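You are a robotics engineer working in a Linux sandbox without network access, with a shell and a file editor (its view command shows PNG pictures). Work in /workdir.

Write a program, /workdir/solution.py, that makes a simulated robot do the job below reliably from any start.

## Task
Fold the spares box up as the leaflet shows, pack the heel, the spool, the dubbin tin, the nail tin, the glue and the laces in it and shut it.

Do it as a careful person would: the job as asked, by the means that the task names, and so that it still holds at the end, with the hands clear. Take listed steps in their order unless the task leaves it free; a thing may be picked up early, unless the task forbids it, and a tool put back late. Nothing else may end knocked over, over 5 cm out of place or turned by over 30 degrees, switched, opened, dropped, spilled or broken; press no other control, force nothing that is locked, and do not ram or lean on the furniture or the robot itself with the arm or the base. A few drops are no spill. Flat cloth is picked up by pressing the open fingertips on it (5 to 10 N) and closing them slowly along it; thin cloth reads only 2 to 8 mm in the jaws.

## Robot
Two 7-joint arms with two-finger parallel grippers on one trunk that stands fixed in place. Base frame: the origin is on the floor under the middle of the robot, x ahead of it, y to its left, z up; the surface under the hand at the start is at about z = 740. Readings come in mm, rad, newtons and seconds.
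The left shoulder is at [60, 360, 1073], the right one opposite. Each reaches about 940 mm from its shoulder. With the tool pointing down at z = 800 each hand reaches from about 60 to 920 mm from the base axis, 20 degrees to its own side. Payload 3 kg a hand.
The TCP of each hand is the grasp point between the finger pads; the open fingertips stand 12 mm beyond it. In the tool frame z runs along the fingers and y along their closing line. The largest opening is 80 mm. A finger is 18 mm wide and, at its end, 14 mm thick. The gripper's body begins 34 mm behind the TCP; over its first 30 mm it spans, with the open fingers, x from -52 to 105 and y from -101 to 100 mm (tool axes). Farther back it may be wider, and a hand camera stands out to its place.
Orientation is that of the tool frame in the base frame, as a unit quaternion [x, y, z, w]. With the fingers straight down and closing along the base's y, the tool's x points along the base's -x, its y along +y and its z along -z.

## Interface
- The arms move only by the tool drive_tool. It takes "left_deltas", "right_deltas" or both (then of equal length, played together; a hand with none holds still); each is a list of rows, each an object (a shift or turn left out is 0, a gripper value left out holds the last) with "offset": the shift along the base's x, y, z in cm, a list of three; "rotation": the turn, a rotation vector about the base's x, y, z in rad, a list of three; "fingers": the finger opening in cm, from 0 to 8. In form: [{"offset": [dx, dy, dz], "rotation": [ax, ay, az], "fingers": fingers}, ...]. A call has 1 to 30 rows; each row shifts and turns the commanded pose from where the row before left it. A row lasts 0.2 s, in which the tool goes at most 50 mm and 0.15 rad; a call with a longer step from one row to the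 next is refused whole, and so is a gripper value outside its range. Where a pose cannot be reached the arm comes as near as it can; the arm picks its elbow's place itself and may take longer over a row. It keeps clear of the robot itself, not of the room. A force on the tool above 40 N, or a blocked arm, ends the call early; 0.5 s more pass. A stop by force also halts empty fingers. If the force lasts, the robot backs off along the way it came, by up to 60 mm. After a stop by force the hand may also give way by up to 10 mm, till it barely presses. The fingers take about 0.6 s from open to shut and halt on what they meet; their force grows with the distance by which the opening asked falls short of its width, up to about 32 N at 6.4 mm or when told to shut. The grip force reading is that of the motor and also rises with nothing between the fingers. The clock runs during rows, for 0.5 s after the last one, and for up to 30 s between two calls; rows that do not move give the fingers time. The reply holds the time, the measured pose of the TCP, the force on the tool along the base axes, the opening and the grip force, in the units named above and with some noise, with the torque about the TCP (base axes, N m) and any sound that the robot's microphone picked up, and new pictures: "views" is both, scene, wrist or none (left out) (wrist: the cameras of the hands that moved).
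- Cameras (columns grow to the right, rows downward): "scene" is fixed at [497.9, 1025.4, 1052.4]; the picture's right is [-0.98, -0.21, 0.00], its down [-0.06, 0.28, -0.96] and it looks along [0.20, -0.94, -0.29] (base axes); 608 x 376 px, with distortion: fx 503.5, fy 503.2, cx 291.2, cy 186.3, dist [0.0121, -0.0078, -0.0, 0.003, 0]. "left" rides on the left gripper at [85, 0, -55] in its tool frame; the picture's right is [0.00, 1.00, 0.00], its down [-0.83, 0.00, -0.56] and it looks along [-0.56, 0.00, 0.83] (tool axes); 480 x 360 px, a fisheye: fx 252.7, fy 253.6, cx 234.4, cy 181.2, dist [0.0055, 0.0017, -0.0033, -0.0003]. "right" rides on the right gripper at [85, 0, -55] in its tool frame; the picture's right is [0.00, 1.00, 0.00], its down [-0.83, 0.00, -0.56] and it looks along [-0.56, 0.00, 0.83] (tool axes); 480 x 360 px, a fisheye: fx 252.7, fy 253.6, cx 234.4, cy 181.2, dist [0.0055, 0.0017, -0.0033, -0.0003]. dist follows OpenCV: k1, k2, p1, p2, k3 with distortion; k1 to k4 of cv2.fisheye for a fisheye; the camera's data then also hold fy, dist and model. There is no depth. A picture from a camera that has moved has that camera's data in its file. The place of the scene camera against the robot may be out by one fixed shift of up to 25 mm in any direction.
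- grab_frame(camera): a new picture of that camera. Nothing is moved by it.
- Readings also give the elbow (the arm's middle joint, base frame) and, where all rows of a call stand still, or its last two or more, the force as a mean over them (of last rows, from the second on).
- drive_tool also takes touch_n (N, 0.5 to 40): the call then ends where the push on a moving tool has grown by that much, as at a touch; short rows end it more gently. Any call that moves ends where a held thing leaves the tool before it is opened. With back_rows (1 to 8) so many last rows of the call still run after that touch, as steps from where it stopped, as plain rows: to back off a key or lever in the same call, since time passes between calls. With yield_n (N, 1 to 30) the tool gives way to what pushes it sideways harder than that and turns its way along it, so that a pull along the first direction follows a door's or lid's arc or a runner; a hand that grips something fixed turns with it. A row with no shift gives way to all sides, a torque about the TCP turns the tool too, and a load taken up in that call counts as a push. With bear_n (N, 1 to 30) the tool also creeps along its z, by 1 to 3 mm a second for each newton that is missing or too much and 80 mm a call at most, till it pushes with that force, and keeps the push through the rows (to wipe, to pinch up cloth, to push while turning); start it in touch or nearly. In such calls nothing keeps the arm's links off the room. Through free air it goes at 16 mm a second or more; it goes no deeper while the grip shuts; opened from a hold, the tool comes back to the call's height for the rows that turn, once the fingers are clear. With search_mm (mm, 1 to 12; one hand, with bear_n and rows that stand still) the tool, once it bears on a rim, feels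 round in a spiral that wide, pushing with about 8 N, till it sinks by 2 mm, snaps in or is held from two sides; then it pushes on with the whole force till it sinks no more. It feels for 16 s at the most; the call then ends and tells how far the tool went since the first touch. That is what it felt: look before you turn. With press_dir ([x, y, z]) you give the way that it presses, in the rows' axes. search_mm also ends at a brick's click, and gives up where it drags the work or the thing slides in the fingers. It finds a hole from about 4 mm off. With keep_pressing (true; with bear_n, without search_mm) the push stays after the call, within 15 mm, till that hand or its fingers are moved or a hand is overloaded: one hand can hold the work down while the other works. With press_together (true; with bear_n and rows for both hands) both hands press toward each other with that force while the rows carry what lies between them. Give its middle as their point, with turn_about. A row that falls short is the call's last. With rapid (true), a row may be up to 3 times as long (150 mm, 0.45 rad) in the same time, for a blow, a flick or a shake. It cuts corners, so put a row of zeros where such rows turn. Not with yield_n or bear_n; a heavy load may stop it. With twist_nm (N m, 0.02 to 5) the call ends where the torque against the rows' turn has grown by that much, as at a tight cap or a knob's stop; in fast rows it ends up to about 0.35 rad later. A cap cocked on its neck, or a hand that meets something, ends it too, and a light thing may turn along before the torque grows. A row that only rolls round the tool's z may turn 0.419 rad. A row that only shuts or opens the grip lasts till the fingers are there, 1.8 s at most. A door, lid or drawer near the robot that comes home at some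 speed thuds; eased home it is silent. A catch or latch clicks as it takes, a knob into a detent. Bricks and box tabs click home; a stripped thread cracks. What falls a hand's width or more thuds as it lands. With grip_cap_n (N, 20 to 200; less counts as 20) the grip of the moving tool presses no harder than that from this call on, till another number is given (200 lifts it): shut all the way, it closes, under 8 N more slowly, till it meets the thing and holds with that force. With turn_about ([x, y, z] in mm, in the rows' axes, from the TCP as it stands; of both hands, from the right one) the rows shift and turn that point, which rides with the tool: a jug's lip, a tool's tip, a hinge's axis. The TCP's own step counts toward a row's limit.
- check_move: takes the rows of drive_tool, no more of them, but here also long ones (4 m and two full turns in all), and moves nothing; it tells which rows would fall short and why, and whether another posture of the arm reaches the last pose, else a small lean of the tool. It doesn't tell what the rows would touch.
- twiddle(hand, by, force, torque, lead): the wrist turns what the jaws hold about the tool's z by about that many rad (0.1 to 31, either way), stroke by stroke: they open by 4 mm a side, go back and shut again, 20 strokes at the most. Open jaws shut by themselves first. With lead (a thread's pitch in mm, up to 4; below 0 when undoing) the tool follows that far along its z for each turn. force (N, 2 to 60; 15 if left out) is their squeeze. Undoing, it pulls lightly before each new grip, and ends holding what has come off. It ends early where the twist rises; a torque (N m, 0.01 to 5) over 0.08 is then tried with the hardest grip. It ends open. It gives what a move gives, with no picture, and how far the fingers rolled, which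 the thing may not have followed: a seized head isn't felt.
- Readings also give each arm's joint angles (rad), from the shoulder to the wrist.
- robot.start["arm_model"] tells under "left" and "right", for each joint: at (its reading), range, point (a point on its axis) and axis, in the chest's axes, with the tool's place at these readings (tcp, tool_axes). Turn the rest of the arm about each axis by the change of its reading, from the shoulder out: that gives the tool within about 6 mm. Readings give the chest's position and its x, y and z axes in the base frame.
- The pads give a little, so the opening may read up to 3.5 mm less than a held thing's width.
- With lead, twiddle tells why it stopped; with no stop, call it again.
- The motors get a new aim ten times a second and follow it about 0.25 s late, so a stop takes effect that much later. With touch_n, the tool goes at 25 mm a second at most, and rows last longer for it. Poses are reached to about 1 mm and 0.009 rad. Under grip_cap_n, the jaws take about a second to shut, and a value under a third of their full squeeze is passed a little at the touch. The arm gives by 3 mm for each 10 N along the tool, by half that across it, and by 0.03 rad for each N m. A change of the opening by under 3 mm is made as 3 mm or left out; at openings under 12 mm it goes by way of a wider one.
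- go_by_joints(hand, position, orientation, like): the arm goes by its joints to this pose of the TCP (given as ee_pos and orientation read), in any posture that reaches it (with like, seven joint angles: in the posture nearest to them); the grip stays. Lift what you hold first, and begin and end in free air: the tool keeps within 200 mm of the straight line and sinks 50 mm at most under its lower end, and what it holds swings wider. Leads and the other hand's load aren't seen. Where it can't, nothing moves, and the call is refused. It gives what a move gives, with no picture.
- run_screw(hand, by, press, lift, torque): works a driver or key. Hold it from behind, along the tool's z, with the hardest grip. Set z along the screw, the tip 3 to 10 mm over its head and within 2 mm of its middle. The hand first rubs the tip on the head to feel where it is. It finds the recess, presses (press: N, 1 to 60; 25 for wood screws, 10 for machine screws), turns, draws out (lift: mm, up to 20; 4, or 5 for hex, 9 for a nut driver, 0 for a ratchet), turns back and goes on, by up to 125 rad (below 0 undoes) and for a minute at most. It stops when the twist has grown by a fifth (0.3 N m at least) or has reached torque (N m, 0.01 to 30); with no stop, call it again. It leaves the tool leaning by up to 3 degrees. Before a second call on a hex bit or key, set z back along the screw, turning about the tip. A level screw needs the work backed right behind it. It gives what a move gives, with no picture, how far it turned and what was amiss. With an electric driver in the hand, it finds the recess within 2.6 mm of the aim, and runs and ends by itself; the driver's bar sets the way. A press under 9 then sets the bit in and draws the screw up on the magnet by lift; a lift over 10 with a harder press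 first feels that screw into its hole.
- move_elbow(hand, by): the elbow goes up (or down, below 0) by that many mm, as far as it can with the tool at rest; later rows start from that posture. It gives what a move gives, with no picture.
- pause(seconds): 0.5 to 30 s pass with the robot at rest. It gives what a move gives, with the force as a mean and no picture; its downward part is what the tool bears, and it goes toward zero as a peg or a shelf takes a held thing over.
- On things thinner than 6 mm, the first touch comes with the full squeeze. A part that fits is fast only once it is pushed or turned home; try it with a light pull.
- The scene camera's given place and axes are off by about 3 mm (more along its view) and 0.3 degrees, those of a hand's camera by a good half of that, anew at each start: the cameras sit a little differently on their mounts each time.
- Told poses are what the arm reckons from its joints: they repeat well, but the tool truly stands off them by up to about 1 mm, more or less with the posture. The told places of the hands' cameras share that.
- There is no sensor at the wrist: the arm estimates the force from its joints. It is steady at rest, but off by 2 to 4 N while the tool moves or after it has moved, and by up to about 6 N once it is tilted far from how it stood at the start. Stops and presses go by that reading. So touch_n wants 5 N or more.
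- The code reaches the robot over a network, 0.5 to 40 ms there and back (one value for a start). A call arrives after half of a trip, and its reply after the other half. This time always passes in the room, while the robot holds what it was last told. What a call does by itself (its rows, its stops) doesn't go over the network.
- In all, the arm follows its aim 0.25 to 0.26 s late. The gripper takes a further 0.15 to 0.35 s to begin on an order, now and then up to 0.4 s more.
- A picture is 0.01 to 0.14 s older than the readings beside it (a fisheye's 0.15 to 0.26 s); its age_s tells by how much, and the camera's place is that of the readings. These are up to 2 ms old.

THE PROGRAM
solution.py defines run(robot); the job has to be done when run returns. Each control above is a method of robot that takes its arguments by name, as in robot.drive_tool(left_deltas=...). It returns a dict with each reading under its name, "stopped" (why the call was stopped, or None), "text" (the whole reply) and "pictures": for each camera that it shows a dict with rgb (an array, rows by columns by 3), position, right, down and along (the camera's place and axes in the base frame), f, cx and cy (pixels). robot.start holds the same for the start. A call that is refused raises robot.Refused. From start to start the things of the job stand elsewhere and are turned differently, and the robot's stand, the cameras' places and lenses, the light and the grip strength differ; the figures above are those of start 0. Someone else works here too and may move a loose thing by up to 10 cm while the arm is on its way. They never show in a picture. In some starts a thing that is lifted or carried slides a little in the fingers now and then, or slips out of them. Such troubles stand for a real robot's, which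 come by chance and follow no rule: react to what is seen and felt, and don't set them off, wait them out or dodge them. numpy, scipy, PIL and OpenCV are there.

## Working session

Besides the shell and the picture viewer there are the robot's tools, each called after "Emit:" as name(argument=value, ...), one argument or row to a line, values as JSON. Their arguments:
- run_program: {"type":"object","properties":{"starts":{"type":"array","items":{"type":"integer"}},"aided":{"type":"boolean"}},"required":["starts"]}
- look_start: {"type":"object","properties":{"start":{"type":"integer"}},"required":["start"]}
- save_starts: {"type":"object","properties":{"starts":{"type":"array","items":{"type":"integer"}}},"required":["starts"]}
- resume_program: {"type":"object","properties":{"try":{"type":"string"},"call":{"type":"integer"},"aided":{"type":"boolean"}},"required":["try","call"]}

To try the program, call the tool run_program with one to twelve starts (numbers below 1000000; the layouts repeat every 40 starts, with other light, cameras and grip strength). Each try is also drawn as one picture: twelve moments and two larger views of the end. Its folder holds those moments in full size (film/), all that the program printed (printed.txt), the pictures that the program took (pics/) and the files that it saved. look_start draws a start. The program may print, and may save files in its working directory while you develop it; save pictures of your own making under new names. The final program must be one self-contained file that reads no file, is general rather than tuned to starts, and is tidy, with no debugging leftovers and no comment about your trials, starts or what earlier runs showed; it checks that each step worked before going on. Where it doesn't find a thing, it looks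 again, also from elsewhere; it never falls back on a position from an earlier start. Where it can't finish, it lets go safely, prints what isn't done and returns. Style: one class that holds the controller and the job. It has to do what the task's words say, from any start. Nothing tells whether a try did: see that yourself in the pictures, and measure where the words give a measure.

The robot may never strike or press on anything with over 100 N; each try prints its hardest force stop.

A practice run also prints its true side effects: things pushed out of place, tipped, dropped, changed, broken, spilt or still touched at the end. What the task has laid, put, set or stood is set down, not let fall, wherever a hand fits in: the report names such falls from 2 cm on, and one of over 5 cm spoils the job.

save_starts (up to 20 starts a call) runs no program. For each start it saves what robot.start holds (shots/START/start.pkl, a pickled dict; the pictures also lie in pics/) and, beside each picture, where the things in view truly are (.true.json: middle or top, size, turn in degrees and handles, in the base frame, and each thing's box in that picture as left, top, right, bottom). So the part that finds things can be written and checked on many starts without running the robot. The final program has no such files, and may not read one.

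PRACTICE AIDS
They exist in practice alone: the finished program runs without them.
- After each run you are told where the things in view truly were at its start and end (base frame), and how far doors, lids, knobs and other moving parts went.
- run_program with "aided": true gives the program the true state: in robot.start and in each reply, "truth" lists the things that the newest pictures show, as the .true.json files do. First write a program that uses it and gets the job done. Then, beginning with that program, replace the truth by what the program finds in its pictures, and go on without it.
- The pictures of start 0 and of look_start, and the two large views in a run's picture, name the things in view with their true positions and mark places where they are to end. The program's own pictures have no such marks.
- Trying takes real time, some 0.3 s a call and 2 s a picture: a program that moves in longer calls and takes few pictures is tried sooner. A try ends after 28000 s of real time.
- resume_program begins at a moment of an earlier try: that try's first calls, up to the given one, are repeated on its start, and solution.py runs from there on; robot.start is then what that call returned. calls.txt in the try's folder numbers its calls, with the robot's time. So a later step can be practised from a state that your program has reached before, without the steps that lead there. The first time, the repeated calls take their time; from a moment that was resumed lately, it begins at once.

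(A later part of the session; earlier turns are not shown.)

```bash
cd /workdir && cat vision.py; cat dbg.py; cat build.sh; cat sm.sh
```

```text
    # Seeing

    def develop(self, hand, reply):
        """A hand camera's picture with its colours taken against the table's grey and the hand itself masked out."""
        picture = dict(reply['pictures'][hand], hand=hand)
        rgb = cv2.GaussianBlur(picture['rgb'].astype(np.float32), (0, 0), 0.8) + 6
        red, green, blue = np.log(rgb).transpose(2, 0, 1)
        hue = np.dstack([red - blue, green - (red + blue) / 2])
        axes = np.array([picture['right'], picture['down'], picture['along']])
        rows, columns = np.indices(red.shape)
        clear = np.hypot((columns - picture['cx']) / picture['f'], (rows - picture['cy']) / picture['fy']) < 1.0
        half = self.reading[f'{hand}_width'] / 2
        fingers = [[(x, sign * (half + y), z) for x in (-13, 13) for y, z in ((-2, 14), (14, 14), (30, -22), (30, -36), (-2, -36))]
                   for sign in (1, -1)]
        body = [(22, y, -31) for y in range(-110, 111, 10)] + [(22, y, -80) for y in range(110, -111, -10)]
        view = np.array([[0, 1, 0], [-0.83, 0, -0.56], [-0.56, 0, 0.83]])
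        parts = [project(picture, picture['position'] + (np.array(part) - (85, 0, -55)) @ view.T @ axes, np.zeros(6))
                 for part in (*fingers, body)]
        clear &= ~fill(red.shape, [cv2.convexHull(part.astype(np.float32))[:, 0] for part in parts[:2]] + parts[2:])
        if hand not in self.grey:
            grey = vec(-0.1, 0.02)
            for reach in (0.2, 0.16, 0.12, 0.08, 0.08):
                grey = np.median(hue[clear & (np.linalg.norm(hue - grey, axis=2) < reach)], axis=0)
            self.grey[hand] = grey
        warm, tint = (hue - self.grey[hand]).transpose(2, 0, 1)
        picture.update(clear=clear, warm=warm, tint=tint, light=(red + green + blue) / 3,
                       brown=rgb[..., 0] - rgb[..., 2] * np.exp(self.grey[hand][0]),
                       card=(warm > 0.28) & (warm < 1.0) & (np.abs(tint - 0.08 * warm) < 0.1))
        return picture

    def pixels(self, picture, points):
        return project(picture, points, self.mount[picture['hand']])

    def mismatch(self, pictures, shape):
        """The share by which the folded blank's silhouette and the card in the pictures differ."""
        under, upper, _ = folded(shape)
        wrong = seen = 0
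        for picture in pictures:
            card, clear = picture['card'][::2, ::2], picture['clear'][::2, ::2]
            drawn = fill(card.shape, np.split(self.pixels(picture, (under + upper) / 2) / 2, RIM_ENDS))
            wrong += np.count_nonzero((drawn ^ card) & clear)
            seen += np.count_nonzero(card & clear)
        return wrong / max(seen, 1)

    def outline_matches(self, picture, shape, reach):
        """Pairs the silhouette's points with the card's edge nearby: point numbers, normals and pixels found."""
        under, upper, normals = folded(shape)
        low, high = self.pixels(picture, under), self.pixels(picture, upper)
        drawn = fill(picture['card'].shape, np.split(low, RIM_ENDS) + np.split(high, RIM_ENDS))
        along = np.vstack([np.roll(part, -1, axis=0) - part for part in np.split(high, RIM_ENDS)])
        across = along[:, ::-1] * (1, -1) / (np.linalg.norm(along, axis=1, keepdims=True) + 1e-9)
        across *= np.sign(np.sum(across * (self.pixels(picture, upper + normals) - high), axis=1, keepdims=True))
        on_top = np.sum((high - low) * across, axis=1) > 0
        steps = np.arange(-reach - 2, reach + 2.1, 0.5)
        lines = np.where(on_top[:, None], high, low)[:, None] + steps[:, None] * across[:, None]
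        brown, card = sample(picture['brown'], lines), sample(picture['card'], lines)
        drop = (brown[:, 2:-6] - brown[:, 6:-2]) * (card[:, :-8] > 0.5) * (card[:, 8:] < 0.5)
        weight = np.maximum(drop - 0.6 * drop.max(axis=1, keepdims=True), 0)
        offset = weight @ steps[4:-4] / (weight.sum(axis=1) + 1e-9)
        good = (normals.any(axis=1) & (drop.max(axis=1) > 6) & (sample(picture['clear'], lines).min(axis=1) > 0.9)
                & (sample(drawn, lines)[:, steps >= 2.5].max(axis=1) < 0.5))
        found = lines[:, len(steps) // 2] + offset[:, None] * across
        return np.flatnonzero(good) + len(under) * on_top[good], across[good], found[good]

    def refine(self, pictures, shape, creases, calibrate=False):
        """Least squares on the silhouette's edges for the box's place, the named creases and the cameras' mounts."""
        keys = ['x', 'y', 'yaw', *creases]
        first = np.concatenate([[shape[key] for key in keys], self.mount[LEFT], self.mount[RIGHT]])
        spread = np.concatenate([[20, 20, 5], [8] * len(creases), 2 * ([3, 3, 4, 0.4, 0.4, 0.4] if calibrate else [1e-3] * 6)])
        count = len(first) if calibrate else len(keys)

        def unpack(values):
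            return {**shape, **dict(zip(keys, values))}, {LEFT: values[-12:-6], RIGHT: values[-6:]}

        def misses(values, matches):
            trial, mount = unpack(values)
            points = np.vstack(folded(trial)[:2])
            return np.concatenate([np.sum((project(picture, points[index], mount[picture['hand']]) - found) * across, axis=1)
                                   for picture, (index, across, found) in zip(pictures, matches)])

        values = first.copy()
        for reach in (9, 9, 6, 4, 3, 3) if calibrate else (6, 4, 3, 3):
            matches = [self.outline_matches(picture, unpack(values)[0], reach) for picture in pictures]
            miss = misses(values, matches)
            slope = np.array([misses(values + 0.05 * step, matches) - miss for step in np.eye(len(values))[:count]]).T / 0.05
            weighted = slope.T / (1 + (4 * miss / reach) ** 2) / 4
            firmness = spread[:count] ** -2.0
            values[:count] -= np.linalg.solve(weighted @ slope + np.diag(firmness), weighted @ miss + firmness * (values - first)[:count])
            self.mount = unpack(values.copy())[1]
        return unpack(values)[0], misses(values, matches)

    def top_view(self, picture, image):
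        """An image laid out on the table's map."""
        return sample(image, self.pixels(picture, MAP))

    def first_guess(self, pictures):
        """The flat blank's rough place, from the largest patch of card on the table."""
        card = sum(self.top_view(picture, picture['card'] & picture['clear']) for picture in pictures) > 0.5
        count, labels, stats, _ = cv2.connectedComponentsWithStats(card.astype(np.uint8))
        if count < 2:
            return None
        middle = MAP[labels == 1 + np.argmax(stats[1:, cv2.CC_STAT_AREA])].mean(axis=0)
        guesses = [dict(dict.fromkeys(CREASES, 0.0), x=middle[0] + 55 * sin(yaw), y=middle[1] - 55 * cos(yaw), yaw=yaw)
                   for yaw in range(-160, 181, 20)]
        guesses.sort(key=lambda guess: self.mismatch(pictures, guess))
        fits = [descend(lambda shape: self.mismatch(pictures, shape), guess, {'x': 16, 'y': 16, 'yaw': 6}, 3) for guess in guesses[:3]]
        return min(fits, key=lambda fit: fit[0])[1]

    def photograph(self, views, jaws=0):
        """Takes the hands to their views, each a base-frame place and a yaw, and a picture from each."""
        goals = {hand: self.to_box((vec(x, y, TABLE + z), posture(yaw))) for hand, (x, y, z, yaw) in views.items()}
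        self.travel(goals, jaws=jaws, rest=2)
        for hand in views:
            self.untwist(hand)
        return [self.develop(hand, self.robot.grab_frame(camera=hand)) for hand in views]

    def photograph_box(self, shape, aside=0):
        x = np.clip(shape['x'], 480, 600) + aside
        behind, height = (300, 270) if shape['inner wall'] > 70 else (240, 230)
        return self.photograph({LEFT: (x, shape['y'] + behind, height, -90), RIGHT: (x, shape['y'] - 200, 230, 90)})

    def adopt(self, shape, misses):
        """Takes a fitted shape as the box's, if enough of its outline was found where it should be."""
        if len(misses) < 90 or np.median(np.abs(misses)) > 0.8:
            return False
        self.shape, self.origin, self.axes = shape, vec(shape['x'], shape['y'], TABLE), turn(Z, shape['yaw'])
        return True

    def locate(self, expected, *others):
        """Finds the box's place and its creases' angles. The last step should have made expected, or else one of others."""
        hoped = {**self.shape, **expected}
        creases = [name for name in CREASES if name in expected or abs(self.shape[name]) > 4 and name not in self.settled]
        steps = {'x': 4, 'y': 4, 'yaw': 2, **dict.fromkeys(creases, 8)}
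        for aside in (0, -60, 60):
            pictures = self.photograph_box(hoped, aside)
            fits = []
            for guess in (hoped, self.shape, *({**self.shape, **other} for other in others)):
                def cost(shape):
                    strain = sum(abs(shape[name] - guess[name]) + 20 * max(-4 - shape[name], 0) for name in creases)
                    return self.mismatch(pictures, shape) + 1e-4 * strain
                fits.append(descend(cost, descend(cost, guess, {'x': 16, 'y': 16, 'yaw': 6}, 1)[1], steps, 2))
            shape, misses = self.refine(pictures, min(fits, key=lambda fit: fit[0])[1], creases)
            if self.adopt(shape, misses):
                return pictures
            hoped = {**hoped, 'x': shape['x'], 'y': shape['y'], 'yaw': shape['yaw']}
        raise RuntimeError("the box can't be made out")

    def survey(self):
        """Finds the blank, the table's edge, the leaflet and the spares, and calibrates both cameras on the blank."""
        first = [self.develop(hand, self.robot.start) for hand in SIDE]
        pictures = first
        for aside in (0, -60, 60):
            guess = self.first_guess(pictures)
            x, y = (min(guess['x'], 600), guess['y']) if guess else (550, 200)
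            wide = self.photograph({LEFT: (x - 40 + aside, y + 60, 260, 0), RIGHT: (560 + aside, -300, 300, 90)}, jaws=80)
            pictures = wide
            guess = self.first_guess(wide)
            if guess:
                pictures = wide + self.photograph_box(guess, aside)
                if self.adopt(*self.refine(pictures, guess, [], calibrate=True)):
                    break
        else:
            raise RuntimeError("the blank can't be found")
        self.map_table(*wide)
        for name in SPARES:
            self.spot(name, [wide[1], pictures[3], first[1], wide[0]])
        self.map_clutter(wide[1])

    def level_view(self, picture):
        """A picture's channels laid out on the table's map, with the local medians of light and warmth."""
        if 'level' not in picture:
            view = {key: self.top_view(picture, picture[key]) for key in ('light', 'warm', 'tint')}
            seen = view['seen'] = self.top_view(picture, picture['clear']) > 0.9
            for key in ('light', 'warm'):
                middle = np.median(view[key][seen])
                coarse = np.clip(np.where(seen, view[key] - middle, 0) * 80 + 128, 0, 255).astype(np.uint8)
                view[f'usual {key}'] = (cv2.medianBlur(coarse, 61) - 128.0) / 80 + middle
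            picture['level'] = view
        return picture['level']

    def map_table(self, left, right):
        """The table's front edge and the ground that the leaflet stands on."""
        view = self.level_view(right)
        strip = (MAP[0, :, 1] > -420) & (MAP[0, :, 1] < -120)
        step = sum(np.median(np.abs(view[key][4:, strip] - view[key][:-4, strip]), axis=1) for key in ('light', 'warm'))
        step *= (MAP[2:-2, 0, 0] < self.shape['x'] - 100) & (view['seen'][2:-2, strip].mean(axis=1) > 0.6)
        self.table_edge = MAP[np.flatnonzero(step > np.clip(0.5 * step.max(), 0.06, 0.12)).max(initial=0), 0, 0]

        evidence = []
        for view in map(self.level_view, (left, right)):
            rise = cv2.filter2D(view['light'], -1, np.sign(np.arange(-6.0, 7))[:, None] / 6)
            plain = cv2.erode((view['seen'] & (view['warm'] < 0.28)).astype(np.uint8), np.ones((9, 1)))
            evidence.append(np.where(plain, np.clip(rise, 0, 0.4) - 0.06, np.nan))
        evidence = np.nan_to_num(np.fmax(*evidence))
        behind = (MAP[..., 0] > self.shape['x'] + 150) & (np.abs(MAP[..., 1] - self.shape['y']) < 150)
        fits = []
        for yaw in range(-20, 21, 2):
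            end = 105 * vec(cos(yaw), -sin(yaw))
            line = cv2.line(np.zeros((211, 211)), *(tuple(int(round(105 + sign * part)) for part in end) for sign in (1, -1)), 1)
            score = np.where(behind, cv2.filter2D(evidence, -1, line), 0)
            fits.append((score.max(), yaw, MAP.reshape(-1, 3)[score.argmax()]))
        _, yaw, middle = max(fits, key=lambda fit: fit[0])
        self.leaflet = (middle[:2] + np.array([(0, 215), (0, -215), (300, -215), (300, 215)]) @ turn(Z, yaw)[:2, :2].T).astype(np.float32)

    def map_clutter(self, picture):
        """Marks what isn't free table, the spares apart: other things, the next table and what can't be seen."""
        view = self.level_view(picture)
        odd = (np.abs(view['light'] - view['usual light']) > 0.2) | (np.abs(view['warm'] - view['usual warm']) > 0.12)
        for place, _ in self.places.values():
            odd &= np.linalg.norm(MAP - place, axis=2) > 55
        off_table = (view['usual warm'] < -0.17) | (MAP[..., 0] < self.table_edge)
        self.clutter = odd | ~view['seen'] | (distance_from(off_table) < 12)

    def likeness(self, name, view):
        """How strongly each cell of a level view shows a spare's colour; about 1 at the spare's rim."""
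        warm, tint, contrast = view['warm'], view['tint'], view['light'] - view['usual light']
        ruddy = cv2.blur(0.08 * warm - tint, (3, 3))
        return view['seen'] * {
            'heel': np.minimum(ruddy / 0.026, -contrast / 0.1) * (np.abs(warm - 0.15) < 0.2) * (cv2.dilate(ruddy, np.ones((9, 9))) < 0.13),
            'glue': np.minimum(warm / 0.7, tint / 0.2),
            'laces': -warm / 0.3,
            'dubbin tin': tint / 0.13 * (warm < 0.35),
            'nail tin': -tint / 0.12 * (warm > 0.3),
            'spool': contrast / 0.2 * (np.abs(warm - 0.1) < 0.2) * (np.abs(tint) < 0.08),
        }[name]

    def fit_spare(self, name, picture, cells):
        """Fits a spare's silhouette to a patch of the map: the share that differs, its place and its yaw."""
        outline, heights = np.array(SPARES[name][0], float), SPARES[name][1]
        camera = picture['position'] + self.mount[picture['hand']][:3] @ [picture['right'], picture['down'], picture['along']]
        above, corner = camera[2] - TABLE, cells.mean(axis=0) - 60
        patch = fill((120, 120), [cv2.convexHull((cells - corner).astype(np.float32))[:, 0]])
        valid = sample(self.level_view(picture)['seen'], (np.dstack(np.indices((120, 120))) + corner[::-1] - MAP[0, 0, 1::-1]) / CELL) > 0.5

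        def differ(fit):
            points = outline @ turn(Z, fit['yaw'])[:2, :2].T + (fit['x'], fit['y']) - camera[:2]
            points = np.vstack([points * above / (above - z) for z in heights]) + camera[:2] - corner
            drawn = fill(patch.shape, [cv2.convexHull(points.astype(np.float32))[:, 0]])
            return (np.count_nonzero((drawn ^ patch) & valid) + 0.2 * np.count_nonzero(drawn & ~valid)) / np.count_nonzero(drawn | patch)

        x, y = camera[:2] + (corner + 60 - camera[:2]) * (1 - np.mean(heights) / above)
        guesses = sorted(({'x': x, 'y': y, 'yaw': yaw} for yaw in range(0, 360, 15)), key=differ)
        share, fit = min((descend(differ, guess, {'x': 2, 'y': 2, 'yaw': 8}, 2) for guess in guesses[:4 if name == 'heel' else 1]),
                         key=lambda fit: fit[0])
        return share, vec(fit['x'], fit['y'], TABLE), fit['yaw']

    def find(self, name, picture):
        """The patch of a spare's colour on the work table that has its shape best, as fit_spare gives it."""
        view = self.level_view(picture)
        likeness = self.likeness(name, view)
        area = cv2.contourArea(np.array(SPARES[name][0], np.float32)) / CELL ** 2
        fits = [(1.0, None, 0.0)]
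        for level in (0.7, 1.0, 1.3):
            mask = cv2.morphologyEx((likeness > level).astype(np.uint8), cv2.MORPH_CLOSE, np.ones((5, 5)))
            _, labels, stats, _ = cv2.connectedComponentsWithStats(mask)
            for label in np.flatnonzero((stats[:, cv2.CC_STAT_AREA] > 0.4 * area) & (stats[:, cv2.CC_STAT_AREA] < 2.5 * area)):
                patch = labels == label
                middle = MAP[patch].mean(axis=0)
                on_table = middle[0] > self.table_edge and np.median(view['usual warm'][patch]) > -0.17
                if on_table and cv2.pointPolygonTest(self.leaflet, tuple(middle[:2]), False) < 0:
                    fits.append(self.fit_spare(name, picture, MAP[patch][:, :2]))
        return min(fits, key=lambda fit: fit[0])

    def spot(self, name, pictures):
        """Notes where the pictures show a spare, and tells whether they do."""
        share, place, yaw = min((self.find(name, picture) for picture in pictures), key=lambda fit: fit[0])
        if share < 0.2:
            self.places[name] = place, yaw
        return share < 0.2

    def view_of(self, place, height):
        """The right hand's view of a place, drawn in to where the arm reaches."""
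        offset = place - UNDER_SHOULDER
        x, y, _ = UNDER_SHOULDER + offset * min(1, (REACH - 30) / np.linalg.norm(offset))
        return {RIGHT: (min(x, self.leaflet[:, 0].min() - 70), y, height, 90)}

    def sight(self, name):
        """Finds a spare from close above. Where it isn't any more, the right hand searches the table."""
        lookouts = [vec(x, y, TABLE) for y in (-250, -50, -400) for x in (self.table_edge + 100, self.table_edge + 320)]
        for _ in range(len(lookouts) + 3):
            if name in self.places:
                before = self.places.pop(name)[0]
                if self.spot(name, self.photograph(self.view_of(before, 130), jaws=80)):
                    if np.linalg.norm(self.places[name][0] - before) < 30:
                        return
            elif lookouts:
                self.spot(name, self.photograph(self.view_of(lookouts.pop(0), 280), jaws=80))
        raise RuntimeError(f"the {name} can't be found")



# ---- practice only ----
import sys, time, pickle, traceback
np.set_printoptions(precision=1, suppress=True, linewidth=200)
LOG = open('log.txt', 'w')
def print(*a): LOG.write(' '.join(str(x) for x in a) + '\n'); LOG.flush()
NAMES = {n: 'spares box ' + {'flap': 'lid flap'}.get(n, n.replace('near', 'left').replace('far', 'right').replace('wing', 'lid wing')) for n in CREASES}
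def short(n): return ''.join(w[0] for w in n.split()).upper() + ('l' if n == 'flap' else '')
def fk(m, q):
    P = np.array(m['point'], float); A = np.array(m['axis'], float); t = np.array(m['tcp'], float); R = np.array(m['tool_axes'], float).T
    for i in range(7):
        r = Rotation.from_rotvec(A[i]/np.linalg.norm(A[i])*(q[i]-m['at'][i])).as_matrix(); o = P[i].copy()
        P[i+1:] = (P[i+1:]-o) @ r.T + o; A[i+1:] = A[i+1:] @ r.T; t = r @ (t-o) + o; R = r @ R
    return P + (0, 0, 1073), A, t + (0, 0, 1073), R
def seg(a, b, c, d):
    s = np.linspace(0, 1, 15)[:, None]; X = a+(b-a)*s; Y = c+(d-c)*s
    return np.linalg.norm(X[:, None]-Y[None], axis=2).min()
def pts(m, q):
    P,A,t,R=fk(m,q); z=R[:,2]; x=R[:,0]; y=R[:,1]
    return dict(fore=(P[3],P[4]), j7=(t-z*250,t-z*110), w6=(P[4]-A[5]*60,P[4]+A[5]*60), l6=(P[4],t-z*207), bulge=(t-z*135+y*55,)*2, hand=(t-z*70-y*75,t-z*70+y*75), cam=(t-z*62+x*92,)*2)
RAD=dict(fore=60,j7=48,w6=55,l6=55,bulge=35,hand=35,cam=22)
def clear(M, r):
    key = [k for k in r if k.startswith('left_joint')][0][4:]
    a,b=pts(M['left'],r['left'+key]),pts(M['right'],r['right'+key])
    return sorted((round(seg(*a[i],*b[j])-RAD[i]-RAD[j]),i,j) for i in a for j in b)[:2], np.round(r['left'+key],2).tolist(), np.round(r['right'+key],2).tolist()
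class Spy:
    def __init__(s, robot): s.r = robot; s.start = robot.start; s.Refused = robot.Refused; s.T = {}; s.n = 0; s.note(robot.start); s.last = robot.start; s.M = robot.start.get('arm_model') or __import__('json').load(open('/workdir/runs/043_start20/model.json'))
    def note(s, r):
        for t in r.get('truth', []): s.T[t['name']] = dict(t, n=s.n)
        return r
    def grab_frame(s, **k): s.n += 1; return s.note(s.r.grab_frame(**k))
    def go_by_joints(s, **k):
        s.n += 1; r = s.r.go_by_joints(**k); TR.write('%d %.0f untwist:0 %s %s\n' % (s.n, r['time_s'], k['hand'], r['stopped'] or '')); JT.write('%d %s\n' % (s.n, clear(s.M, r))); return r
    def drive_tool(s, **k):
        s.n += 1; r = s.last = s.r.drive_tool(**k)
        f = sys._getframe(1)
        while f.f_code.co_name in ('drive', 'move', 'shift', 'stay', 'travel', 'press', 'release', 'carry', 'slide'): f = f.f_back
        stop = r['stopped'] or ''
        TR.write('%d %.0f %s:%d %s %s %s\n' % (s.n, r['time_s'], f.f_code.co_name, f.f_lineno, ' | '.join('%s %s F%s w%.1f' % (h[0], s.job.to_box((np.array(r[h + '_ee_pos']), np.eye(3)))[0], (s.job.axes.T @ r[h + '_ft_force']).round(), r[h + '_width']) for h in SIDE if h + '_deltas' in k), stop[:60], r.get('heard') or '')); TR.flush()
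        c = clear(s.M, r); JT.write('%d %s\n' % (s.n, c)); JT.flush()
        if stop and 'as was asked' not in stop: print('  STOP call', s.n, f.f_code.co_name, stop[:120])
        if r.get('heard'): print('  heard', r['heard'], f.f_code.co_name)
        return r
TR = open('trace.txt', 'w'); JT = open('joints.txt', 'w')
class Debug(BoxPacker):
    def develop(s, hand, reply):
        p = BoxPacker.develop(s, hand, reply); p['n'] = s.robot.n
        with open('pics.pkl', 'ab') as f: pickle.dump((s.robot.n, hand, s.reading[hand + '_width'], reply['pictures'][hand], dict(s.robot.T), sys._getframe(3).f_code.co_name), f)
        return p
    def save(s):
        pickle.dump({k: v for k, v in s.__dict__.items() if k not in ('robot', 'reading', 'clutter')}, open('state_%03d.pkl' % s.robot.n, 'wb'))
    def adopt(s, shape, misses):
        ok = BoxPacker.adopt(s, shape, misses); T = s.robot.T; b = T.get('spares box')
        txt = ' '.join('%s=%.0f' % (short(n), shape[n]) + ('(%.0f)' % T[NAMES[n]]['now'] if T.get(NAMES[n], {'n': -9})['n'] >= s.robot.n - 1 else '') for n in CREASES if abs(shape[n]) > 4 or abs(T.get(NAMES[n], {}).get('now', 0)) > 4)
        print('%d %.0fs' % (s.robot.n, s.reading['time_s']), 'box' if ok else 'REJECT', '%.0f %.0f %.1f' % (shape['x'], shape['y'], shape['yaw']), 'err %.1f %.1f %.1f' % (shape['x'] - b['centre'][0], shape['y'] - b['centre'][1], shape['yaw'] - b['yaw']) if b else '', 'n%d m%.2f' % (len(misses), np.median(abs(misses))), txt)
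        s.save(); return ok
    def map_table(s, *a):
        BoxPacker.map_table(s, *a); l = s.robot.T.get('leaflet')
        print('edge', s.table_edge, 'leaflet', s.leaflet[:, 0].min(), l and (l['centre'][0] - 96, l['yaw']), 'mount', s.mount[LEFT], s.mount[RIGHT])
    def missed(s, hand):
        m = BoxPacker.missed(s, hand)
        if m > 4 and not s.reading['stopped'] and sys._getframe(1).f_locals.get('options', {}).get('bear_n') is None:
            d = [{'offset': list((s.aim[hand][0] - s.measured(hand)[0]) / 10), 'rotation': list(Rotation.from_matrix(s.aim[hand][1] @ s.measured(hand)[1].T).as_rotvec())}]
            s.robot.n += 1; why = s.robot.r.check_move(**{hand + '_deltas': d})['text'][:140].replace('\n', ' ')
            print('  MISS call', s.robot.n - 1, hand, '%.0f' % m, why)
        return m
    def find(s, name, picture):
        r = BoxPacker.find(s, name, picture); s.shares = getattr(s, 'shares', []) + ['%.2f' % r[0]]; return r
    def spot(s, name, pictures):
        s.shares = []; ok = BoxPacker.spot(s, name, pictures); t = s.robot.T.get(name)
        print('  %d spot' % s.robot.n, name, *s.shares, s.places[name][0][:2] if ok else 'NONE', ('err %s %.0f' % (s.places[name][0][:2] - t['centre'][:2], (s.places[name][1] - t['yaw'] + 90) % 180 - 90) if ok else t['centre']) if t else '')
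        return ok
    def step(s, what, *a):
        print('STEP', what, s.robot.n); return BoxPacker.step(s, what, *a)
    def withdraw(s):
        print('  withdraw', s.robot.n, repr(sys.exc_info()[1])[:110]); BoxPacker.withdraw(s)
def run(robot):
    spy = Spy(robot); job = spy.job = Debug(spy)
    try: job.run()
    except Exception: print(traceback.format_exc())
    print('END %.0fs cpu %.0fs' % (job.reading['time_s'], time.process_time()))
#!/bin/sh
# build.sh [extra.py ...] : solution.py = parts (+ practice files)
cat head.py motion.py vision.py job.py "$@" > solution.py && python3 -m py_compile solution.py && wc -l solution.py
#!/bin/sh
# sm.sh run : what went off plan in each start
for d in runs/$1_*; do echo "== $d"; python3 - $d <<'P'
import sys,re
L=open(sys.argv[1]+'/log.txt').read().split('\n'); last=None; out=[]
for i,l in enumerate(L):
    if l.startswith('STEP'): last=l
    m=re.search(r'err (\S+) (\S+) (\S+) n',l)
    s=re.search(r'spot.*err \[\s*(\S+)\s+(\S+?)\s*\]',l)
    bad=(l and not l.startswith(('STEP','edge','  heard click','The box is','END')) and not m and not s) or 'REJECT' in l or (m and max(abs(float(x)) for x in m.groups())>3) or (s and not l.startswith('  6 ') and max(abs(float(x)) for x in s.groups())>5)
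    if m and i+1<len(L) and not L[i+1].startswith(('STEP','edge','The box')) and 'spot' not in L[i+1]: bad=True
    if bad:
        if last: out.append(last); last=None
        out.append(l[:170])
    if l.startswith(('edge',)): out.append(l[:22])
    if l.startswith(('The box is','END')): out.append(l)
print('\n'.join(out[:28]+out[28:][-3:]))
P
done; date
```

```bash
cd /workdir && sed -n '/^20[5-9] /,/^233 /p' runs/063_start33/trace.txt | cut -c1-190; grep -n "box" runs/063_start33/log.txt | sed -n 8,12p | cut -c1-200; echo; grep -n "close_sides\|roll_front\|squeeze_front\|lock_front" runs/063_start27/trace.txt | cut -c1-170
```

```text
205 409 photograph:594 l [25.1 38.6 40.1] F[-1. -1. -0.] w0.0  
206 416 photograph:594 l [  1.8 240.  230.4] F[-0. -1. -1.] w0.0 | r [  -0.2 -198.7  230.1] F[-1.  0. -1.] w0.0  
207 417 photograph:594 l [  1.8 240.  230.4] F[-0. -1. -1.] w0.0 | r [  -0.2 -198.7  230.1] F[-1.  0. -1.] w0.0  
210 420 close_sides:1097 l [41.4 87.9 65.1] F[ 0. -1. -0.] w0.0  
211 422 close_sides:1098 r [-120.6  -83.1   82.7] F[-1.  2.  1.] w0.0  
212 424 close_sides:1100 l [24.6 87.7 58.8] F[ 0. -1.  2.] w0.0 | r [-103.9  -82.3   77.8] F[-1.  2.  5.] w0.0  
213 426 close_sides:1100 l [ 9.9 87.4 47.4] F[ 2. -1.  2.] w0.0 | r [-87.6 -82.2  74.2] F[-2.  1.  5.] w0.0  
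214 429 close_sides:1100 l [ 0.2 84.3 18.4] F[1. 1. 8.] w0.0 | r [-72.  -81.6  67.1] F[-2.  1.  6.] w0.0  
215 430 close_sides:1103 l [ 0.3 84.2 18.3] F[-2.  0. 19.] w0.0  
216 432 close_sides:1104 r [-81.4 -83.5  89.3] F[ 1.  1. -1.] w0.0  
217 433 close_sides:1105 r [ -61.  -204.   125.7] F[ 2.  2. -1.] w0.0  
218 436 roll_front:1116 r [  -1.  -215.6   73.9] F[-1.  1.  2.] w50.5  
219 442 roll_front:1117 r [  0.9 -69.9  74.9] F[ 0. -3.  2.] w55.9  
220 444 roll_front:1117 r [  0.5 -62.5  60. ] F[0. 2. 4.] w53.2  
221 446 roll_front:1118 r [  1.7 -71.1  47.3] F[-1. -2. 15.] w30.5  
222 447 squeeze_front:1126 r [  2.6 -73.1  47.6] F[-0. -2.  3.] w22.7 stopped in row 3 (right hand): the force on the tool passed  
223 450 withdraw:477 r [  2.8 -71.9  50.6] F[-1.  3.  2.] w32.9  
224 452 withdraw:478 r [  1.9 -70.3 107.4] F[-0. -0. -2.] w32.9  
225 453 withdraw:480 r [   2.3 -110.8  149.8] F[-1.  1. -1.] w32.9  
226 454 withdraw:476 l [ 1.8 84.4 47.2] F[-0. -0. -0.] w0.0  
227 455 withdraw:477 l [ 1.9 84.5 47.1] F[-0. -0. -1.] w10.0  
228 457 withdraw:478 l [  0.9  92.1 106.5] F[-2. -1. -2.] w10.0  
229 458 withdraw:480 l [  1.1 132.4 150. ] F[ 0.  0. -1.] w10.0  
230 462 photograph:594 l [-15.6 299.1 270.1] F[-0. -1. -0.] w0.0 | r [  11.  -199.5  229.4] F[-0.  3. -1.] w0.0  
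233 464 close_sides:1097 l [39.5 86.9 64.2] F[ 2. -2. -0.] w0.0  
28:157 294s box 504 114 0.6 err 0.8 0.2 0.6 n256 m0.34 NFE=86 NBE=94 FFE=84 FBE=99
30:171 328s box 504 116 0.9 err 1.3 0.5 -0.1 n238 m0.21 NFE=86 NBE=94 FS=50 FFE=84(85) FBE=99
32:186 363s box 508 115 1.7 err 1.5 0.2 -0.3 n232 m0.32 NS=49 NFE=86(84) NBE=94 FS=50 FFE=83(85) FBE=99
34:209 417s box 497 118 -3.0 err 1.4 0.2 0.0 n206 m0.29 FW=47(47) WT=6(6) NS=47 NFE=86(84) NBE=94 FS=49 FFE=83(85) FBE=99
39:232 462s box 498 122 -2.6 err 1.2 0.6 0.4 n225 m0.24 FW=50(52) WT=46(55) IW=54(21) NS=55 NFE=86(85) NBE=93 FS=50 FFE=83(85) FBE=99

161:193 374 close_sides:1097 l [40.4 88.7 64.9] F[ 2.  1. -1.] w0.0  
162:194 376 close_sides:1098 r [-120.4  -83.6   82. ] F[ 0. -1.  1.] w0.4  
163:195 378 close_sides:1100 l [24.  89.  58.5] F[3. 1. 1.] w0.0 | r [-102.1  -83.3   77.8] F[-0. -2.  9.] w0.0  
164:196 381 close_sides:1100 l [ 9.8 88.3 47.6] F[3. 2. 5.] w0.0 | r [-86.7 -83.6  73.7] F[-1.  1.  8.] w0.2  
165:197 384 close_sides:1100 l [-0.5 85.5 17.4] F[4. 0. 7.] w0.0 | r [-72.8 -82.6  67.8] F[-5.  1. 11.] w0.6  
166:198 385 close_sides:1103 l [-0.2 85.2 17.3] F[ 1.  3. 19.] w0.0  
167:199 386 close_sides:1104 r [-80.4 -84.8  88.7] F[-1. -1.  2.] w0.4  
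168:200 388 close_sides:1105 r [ -59.4 -205.4  125. ] F[-0. -0.  0.] w0.4  
169:201 390 roll_front:1116 r [   1.2 -217.2   72.2] F[1. 0. 1.] w49.8  
170:202 397 roll_front:1117 r [  1.8 -71.3  73.5] F[-0. -3.  2.] w55.5  
171:203 398 roll_front:1117 r [  1.8 -63.4  58.3] F[ 1. -0.  4.] w53.0  
172:204 401 roll_front:1118 r [  2.4 -73.5  44.9] F[0. 3. 2.] w28.7 stopped in row 9 (right hand): the held thing left the tool; 
173:205 404 squeeze_front:1126 r [  2.2 -75.4  39. ] F[ 1.  2. 15.] w21.1  
174:206 406 squeeze_front:1126 r [  2.3 -77.2  38.8] F[ 3.  6. 13.] w19.2  
175:207 407 squeeze_front:1126 r [  2.4 -78.2  39. ] F[ 4. 11. 11.] w17.5  
176:208 408 squeeze_front:1127 r [  2.5 -78.4  39. ] F[ 3. 10. 11.] w17.3  
177:209 410 squeeze_front:1129 r [  2.2 -80.2  39.1] F[ 2.  3. 13.] w15.8  
178:210 412 squeeze_front:1129 r [  2.  -77.5  38.8] F[ 2.  2. 15.] w17.5  
179:211 414 squeeze_front:1129 r [  2.1 -80.   39. ] F[ 0. -0. 13.] w12.2  
180:212 416 squeeze_front:1129 r [  2.1 -81.5  38.4] F[ 3.  8. 11.] w11.8  
181:213 419 squeeze_front:1129 r [  1.9 -81.2  37.5] F[ 2.  2. 10.] w9.9  
182:214 421 squeeze_front:1132 r [  2.  -81.6  37.2] F[ 4.  7. 10.] w8.9  
183:215 423 squeeze_front:1133 r [  1.8 -81.8  36.2] F[1. 0. 2.] w9.1 stopped in row 7 (right hand): the force on the tool changed 
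184:216 424 lock_front:1142 r [  2.3 -81.1  36.3] F[ 0. -1.  0.] w22.2  
185:217 426 lock_front:1143 r [  0.3 -82.6  27.9] F[-1. -1.  1.] w22.2  
186:218 429 lock_front:1144 r [  0.7 -81.9  22.2] F[-0.  0.  3.] w22.2 stopped in row 14 (right hand): the force on the tool change click, click
187:219 430 lock_front:1147 r [  0.2 -82.8  22.3] F[-2. -1.  3.] w40.3  
188:220 432 lock_front:1148 r [  -0.4 -200.8  160.9] F[0. 1. 1.] w40.3  
```

```bash
cd /workdir; ls runs/063_start33 runs/063_start33/film | head -40
```

```text
runs/063_start33:
calls.txt
film
film.png
joints.txt
log.txt
pics
pics.pkl
printed.txt
solution.py
state_006.pkl
state_061.pkl
state_076.pkl
state_091.pkl
state_105.pkl
state_120.pkl
state_138.pkl
state_157.pkl
state_171.pkl
state_186.pkl
state_209.pkl
state_232.pkl
state_259.pkl
state_279.pkl
state_300.pkl
state_322.pkl
trace.txt

runs/063_start33/film:
00_0s.png
01_24s.png
02_61s.png
03_86s.png
04_110s.png
05_141s.png
06_203s.png
07_252s.png
08_318s.png
09_404s.png
10_556s.png
```

```bash
cd /workdir && for d in runs/062_* runs/063_*; do echo -n "$d "; grep -B1 "STEP lock" $d/log.txt | head -1 | cut -c1-170; grep "roll_front" $d/trace.txt | sed -n 4p | cut -c1-90;  done 2>/dev/null | paste - - | sed 's/err [^ ]* [^ ]* [^ ]* n[0-9]* m[0-9.]*//; s/runs.//; s/roll_front:[0-9]*//' | cut -c1-220
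```

```text
062_start0 207 396s box 557 119 -3.1  FW=44(46) WT=11(7) NS=45 NFE=85(85) NBE=95 FS=49 FFE=84(85) FBE=96	219 426  r [  1.  -71.9  46.4] F[-0.  3. -0.] w29.4 stopped in row 9 (right
062_start1 220 424s box 556 120 -3.9  FW=47(46) WT=7(6) NS=47 NFE=85 NBE=92 FS=49 FFE=86(86) FBE=96	232 454  r [  0.1 -71.4  46.2] F[-2. -5. 11.] w29.4  
062_start10 runs/062_start11 178 353s box 558 118 -2.4  FW=47(46) WT=6(6) NS=47 NFE=84(86) NBE=96 FS=51 FFE=87(86) FBE=96	190 382  r [  0.5 -72.8  45.2] F[ 1. -2.  9.] w29.1  
062_start19 178 354s box 523 117 -2.9  FW=46(47) WT=10(7) NS=48 NFE=86(85) NBE=95 FS=49 FFE=85(86) FBE=96	190 383  r [  0.4 -70.6  44.4] F[-2. -3.  9.] w29.3  
062_start23 217 418s box 556 119 -3.1  FW=44(47) WT=12(7) NS=48 NFE=86(86) NBE=94 FS=50 FFE=87(86) FBE=95	229 448  r [  2.4 -70.6  48.3] F[ 0. -3. 14.] w29.5  
062_start28 182 363s box 556 118 -3.3  FW=46(47) WT=10(8) NS=48 NFE=87(85) NBE=94 FS=50 FFE=86(86) FBE=95	194 394  r [  3.2 -71.5  43.5] F[ 0. -4. 10.] w30.5  
062_start35 208 407s box 557 118 -3.8  FW=46(46) WT=9(7) NS=48 NFE=85(84) NBE=93 FS=49 FFE=86(85) FBE=97	220 437  r [  1.1 -70.8  44.3] F[ 1. -1.  2.] w29.8 stopped in row 9 (right
062_start37 191 374s box 555 118 -3.5  FW=46(47) WT=11(7) NS=46 NFE=85(86) NBE=92 FS=50 FFE=85(86) FBE=94	203 404  r [  1.  -71.9  45.2] F[-1. -4. 11.] w31.1  
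062_start39 runs/063_start0 210 403s box 561 120 -1.8  FW=45(46) WT=11(7) NS=46 NFE=86(86) NBE=94 FS=48 FFE=85(86) FBE=94	222 433  r [  1.9 -71.8  41.8] F[ 0. -2.  6.] w30.2  
063_start10 206 406s box 556 120 -3.6  FW=45(47) WT=10(6) NS=46 NFE=87 NBE=94 FS=50 FFE=87(86) FBE=94	218 436  r [  0.9 -71.4  50. ] F[-2.  1.  3.] w29.4 stopped in row 9 (right
063_start14 219 430s box 523 118 -3.0  FW=46(47) WT=11(8) NS=50 NFE=85(86) NBE=95 FS=50 FFE=84(86) FBE=97	231 460  r [  0.1 -71.2  44.2] F[ 1. -4.  8.] w30.3  
063_start2 204 391s box 556 116 -3.4  FW=47(47) WT=9(7) NS=47 NFE=85(85) NBE=94 FS=49 FFE=85(86) FBE=97	216 422  r [  1.3 -72.2  44.2] F[0. 1. 0.] w27.4 stopped in row 9 (right ha
063_start23 206 406s box 557 117 -2.6  FW=45(47) WT=10(6) NS=47 NFE=87(86) NBE=94 FS=49 FFE=86(86) FBE=93	218 435  r [  0.1 -73.1  41.6] F[-1. -1.  2.] w29.7  
063_start26 203 393s box 557 117 -3.4  FW=47(48) WT=10(8) NS=47 NFE=87(86) NBE=92 FS=49 FFE=86(86) FBE=96	215 422  r [  1.8 -70.9  45.5] F[-1.  2.  3.] w28.8 stopped in row 9 (right
063_start27 192 372s box 502 118 -1.8  FW=46(47) WT=9(8) NS=47 NFE=86(85) NBE=95 FS=50 FFE=85(86) FBE=95	204 401  r [  2.4 -73.5  44.9] F[0. 3. 2.] w28.7 stopped in row 9 (right ha
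063_start33 209 417s box 497 118 -3.0  FW=47(47) WT=6(6) NS=47 NFE=86(84) NBE=94 FS=49 FFE=83(85) FBE=99	221 446  r [  1.7 -71.1  47.3] F[-1. -2. 15.] w30.5  
063_start38 182 365s box 471 119 -3.8  FW=46(47) WT=10(8) NS=47 NFE=85 NBE=95 FS=50 FFE=84(86) FBE=95	194 396  r [  1.7 -72.6  44.6] F[-1. -0. -0.] w29.6 stopped in row 9 (right
063_start39 193 379s box 555 118 -3.2  FW=45(47) WT=11(6) NS=48 NFE=86(86) NBE=95 FS=51 FFE=85(86) FBE=93	205 409  r [  2.1 -70.7  47.9] F[-4. -4. 14.] w30.0  
```

```bash
cd /workdir && cat runs/063_start33/printed.txt | head -30; sed -n 215,226p runs/063_start33/calls.txt | cut -c1-300
```

```text
215 430.4 s drive_tool
216 431.6 s drive_tool
217 433.3 s drive_tool
218 435.8 s drive_tool
219 442.3 s drive_tool
220 444.1 s drive_tool
221 446.4 s drive_tool
222 447.4 s drive_tool
223 450.0 s drive_tool
224 451.6 s drive_tool
225 452.6 s drive_tool
226 453.6 s drive_tool
```

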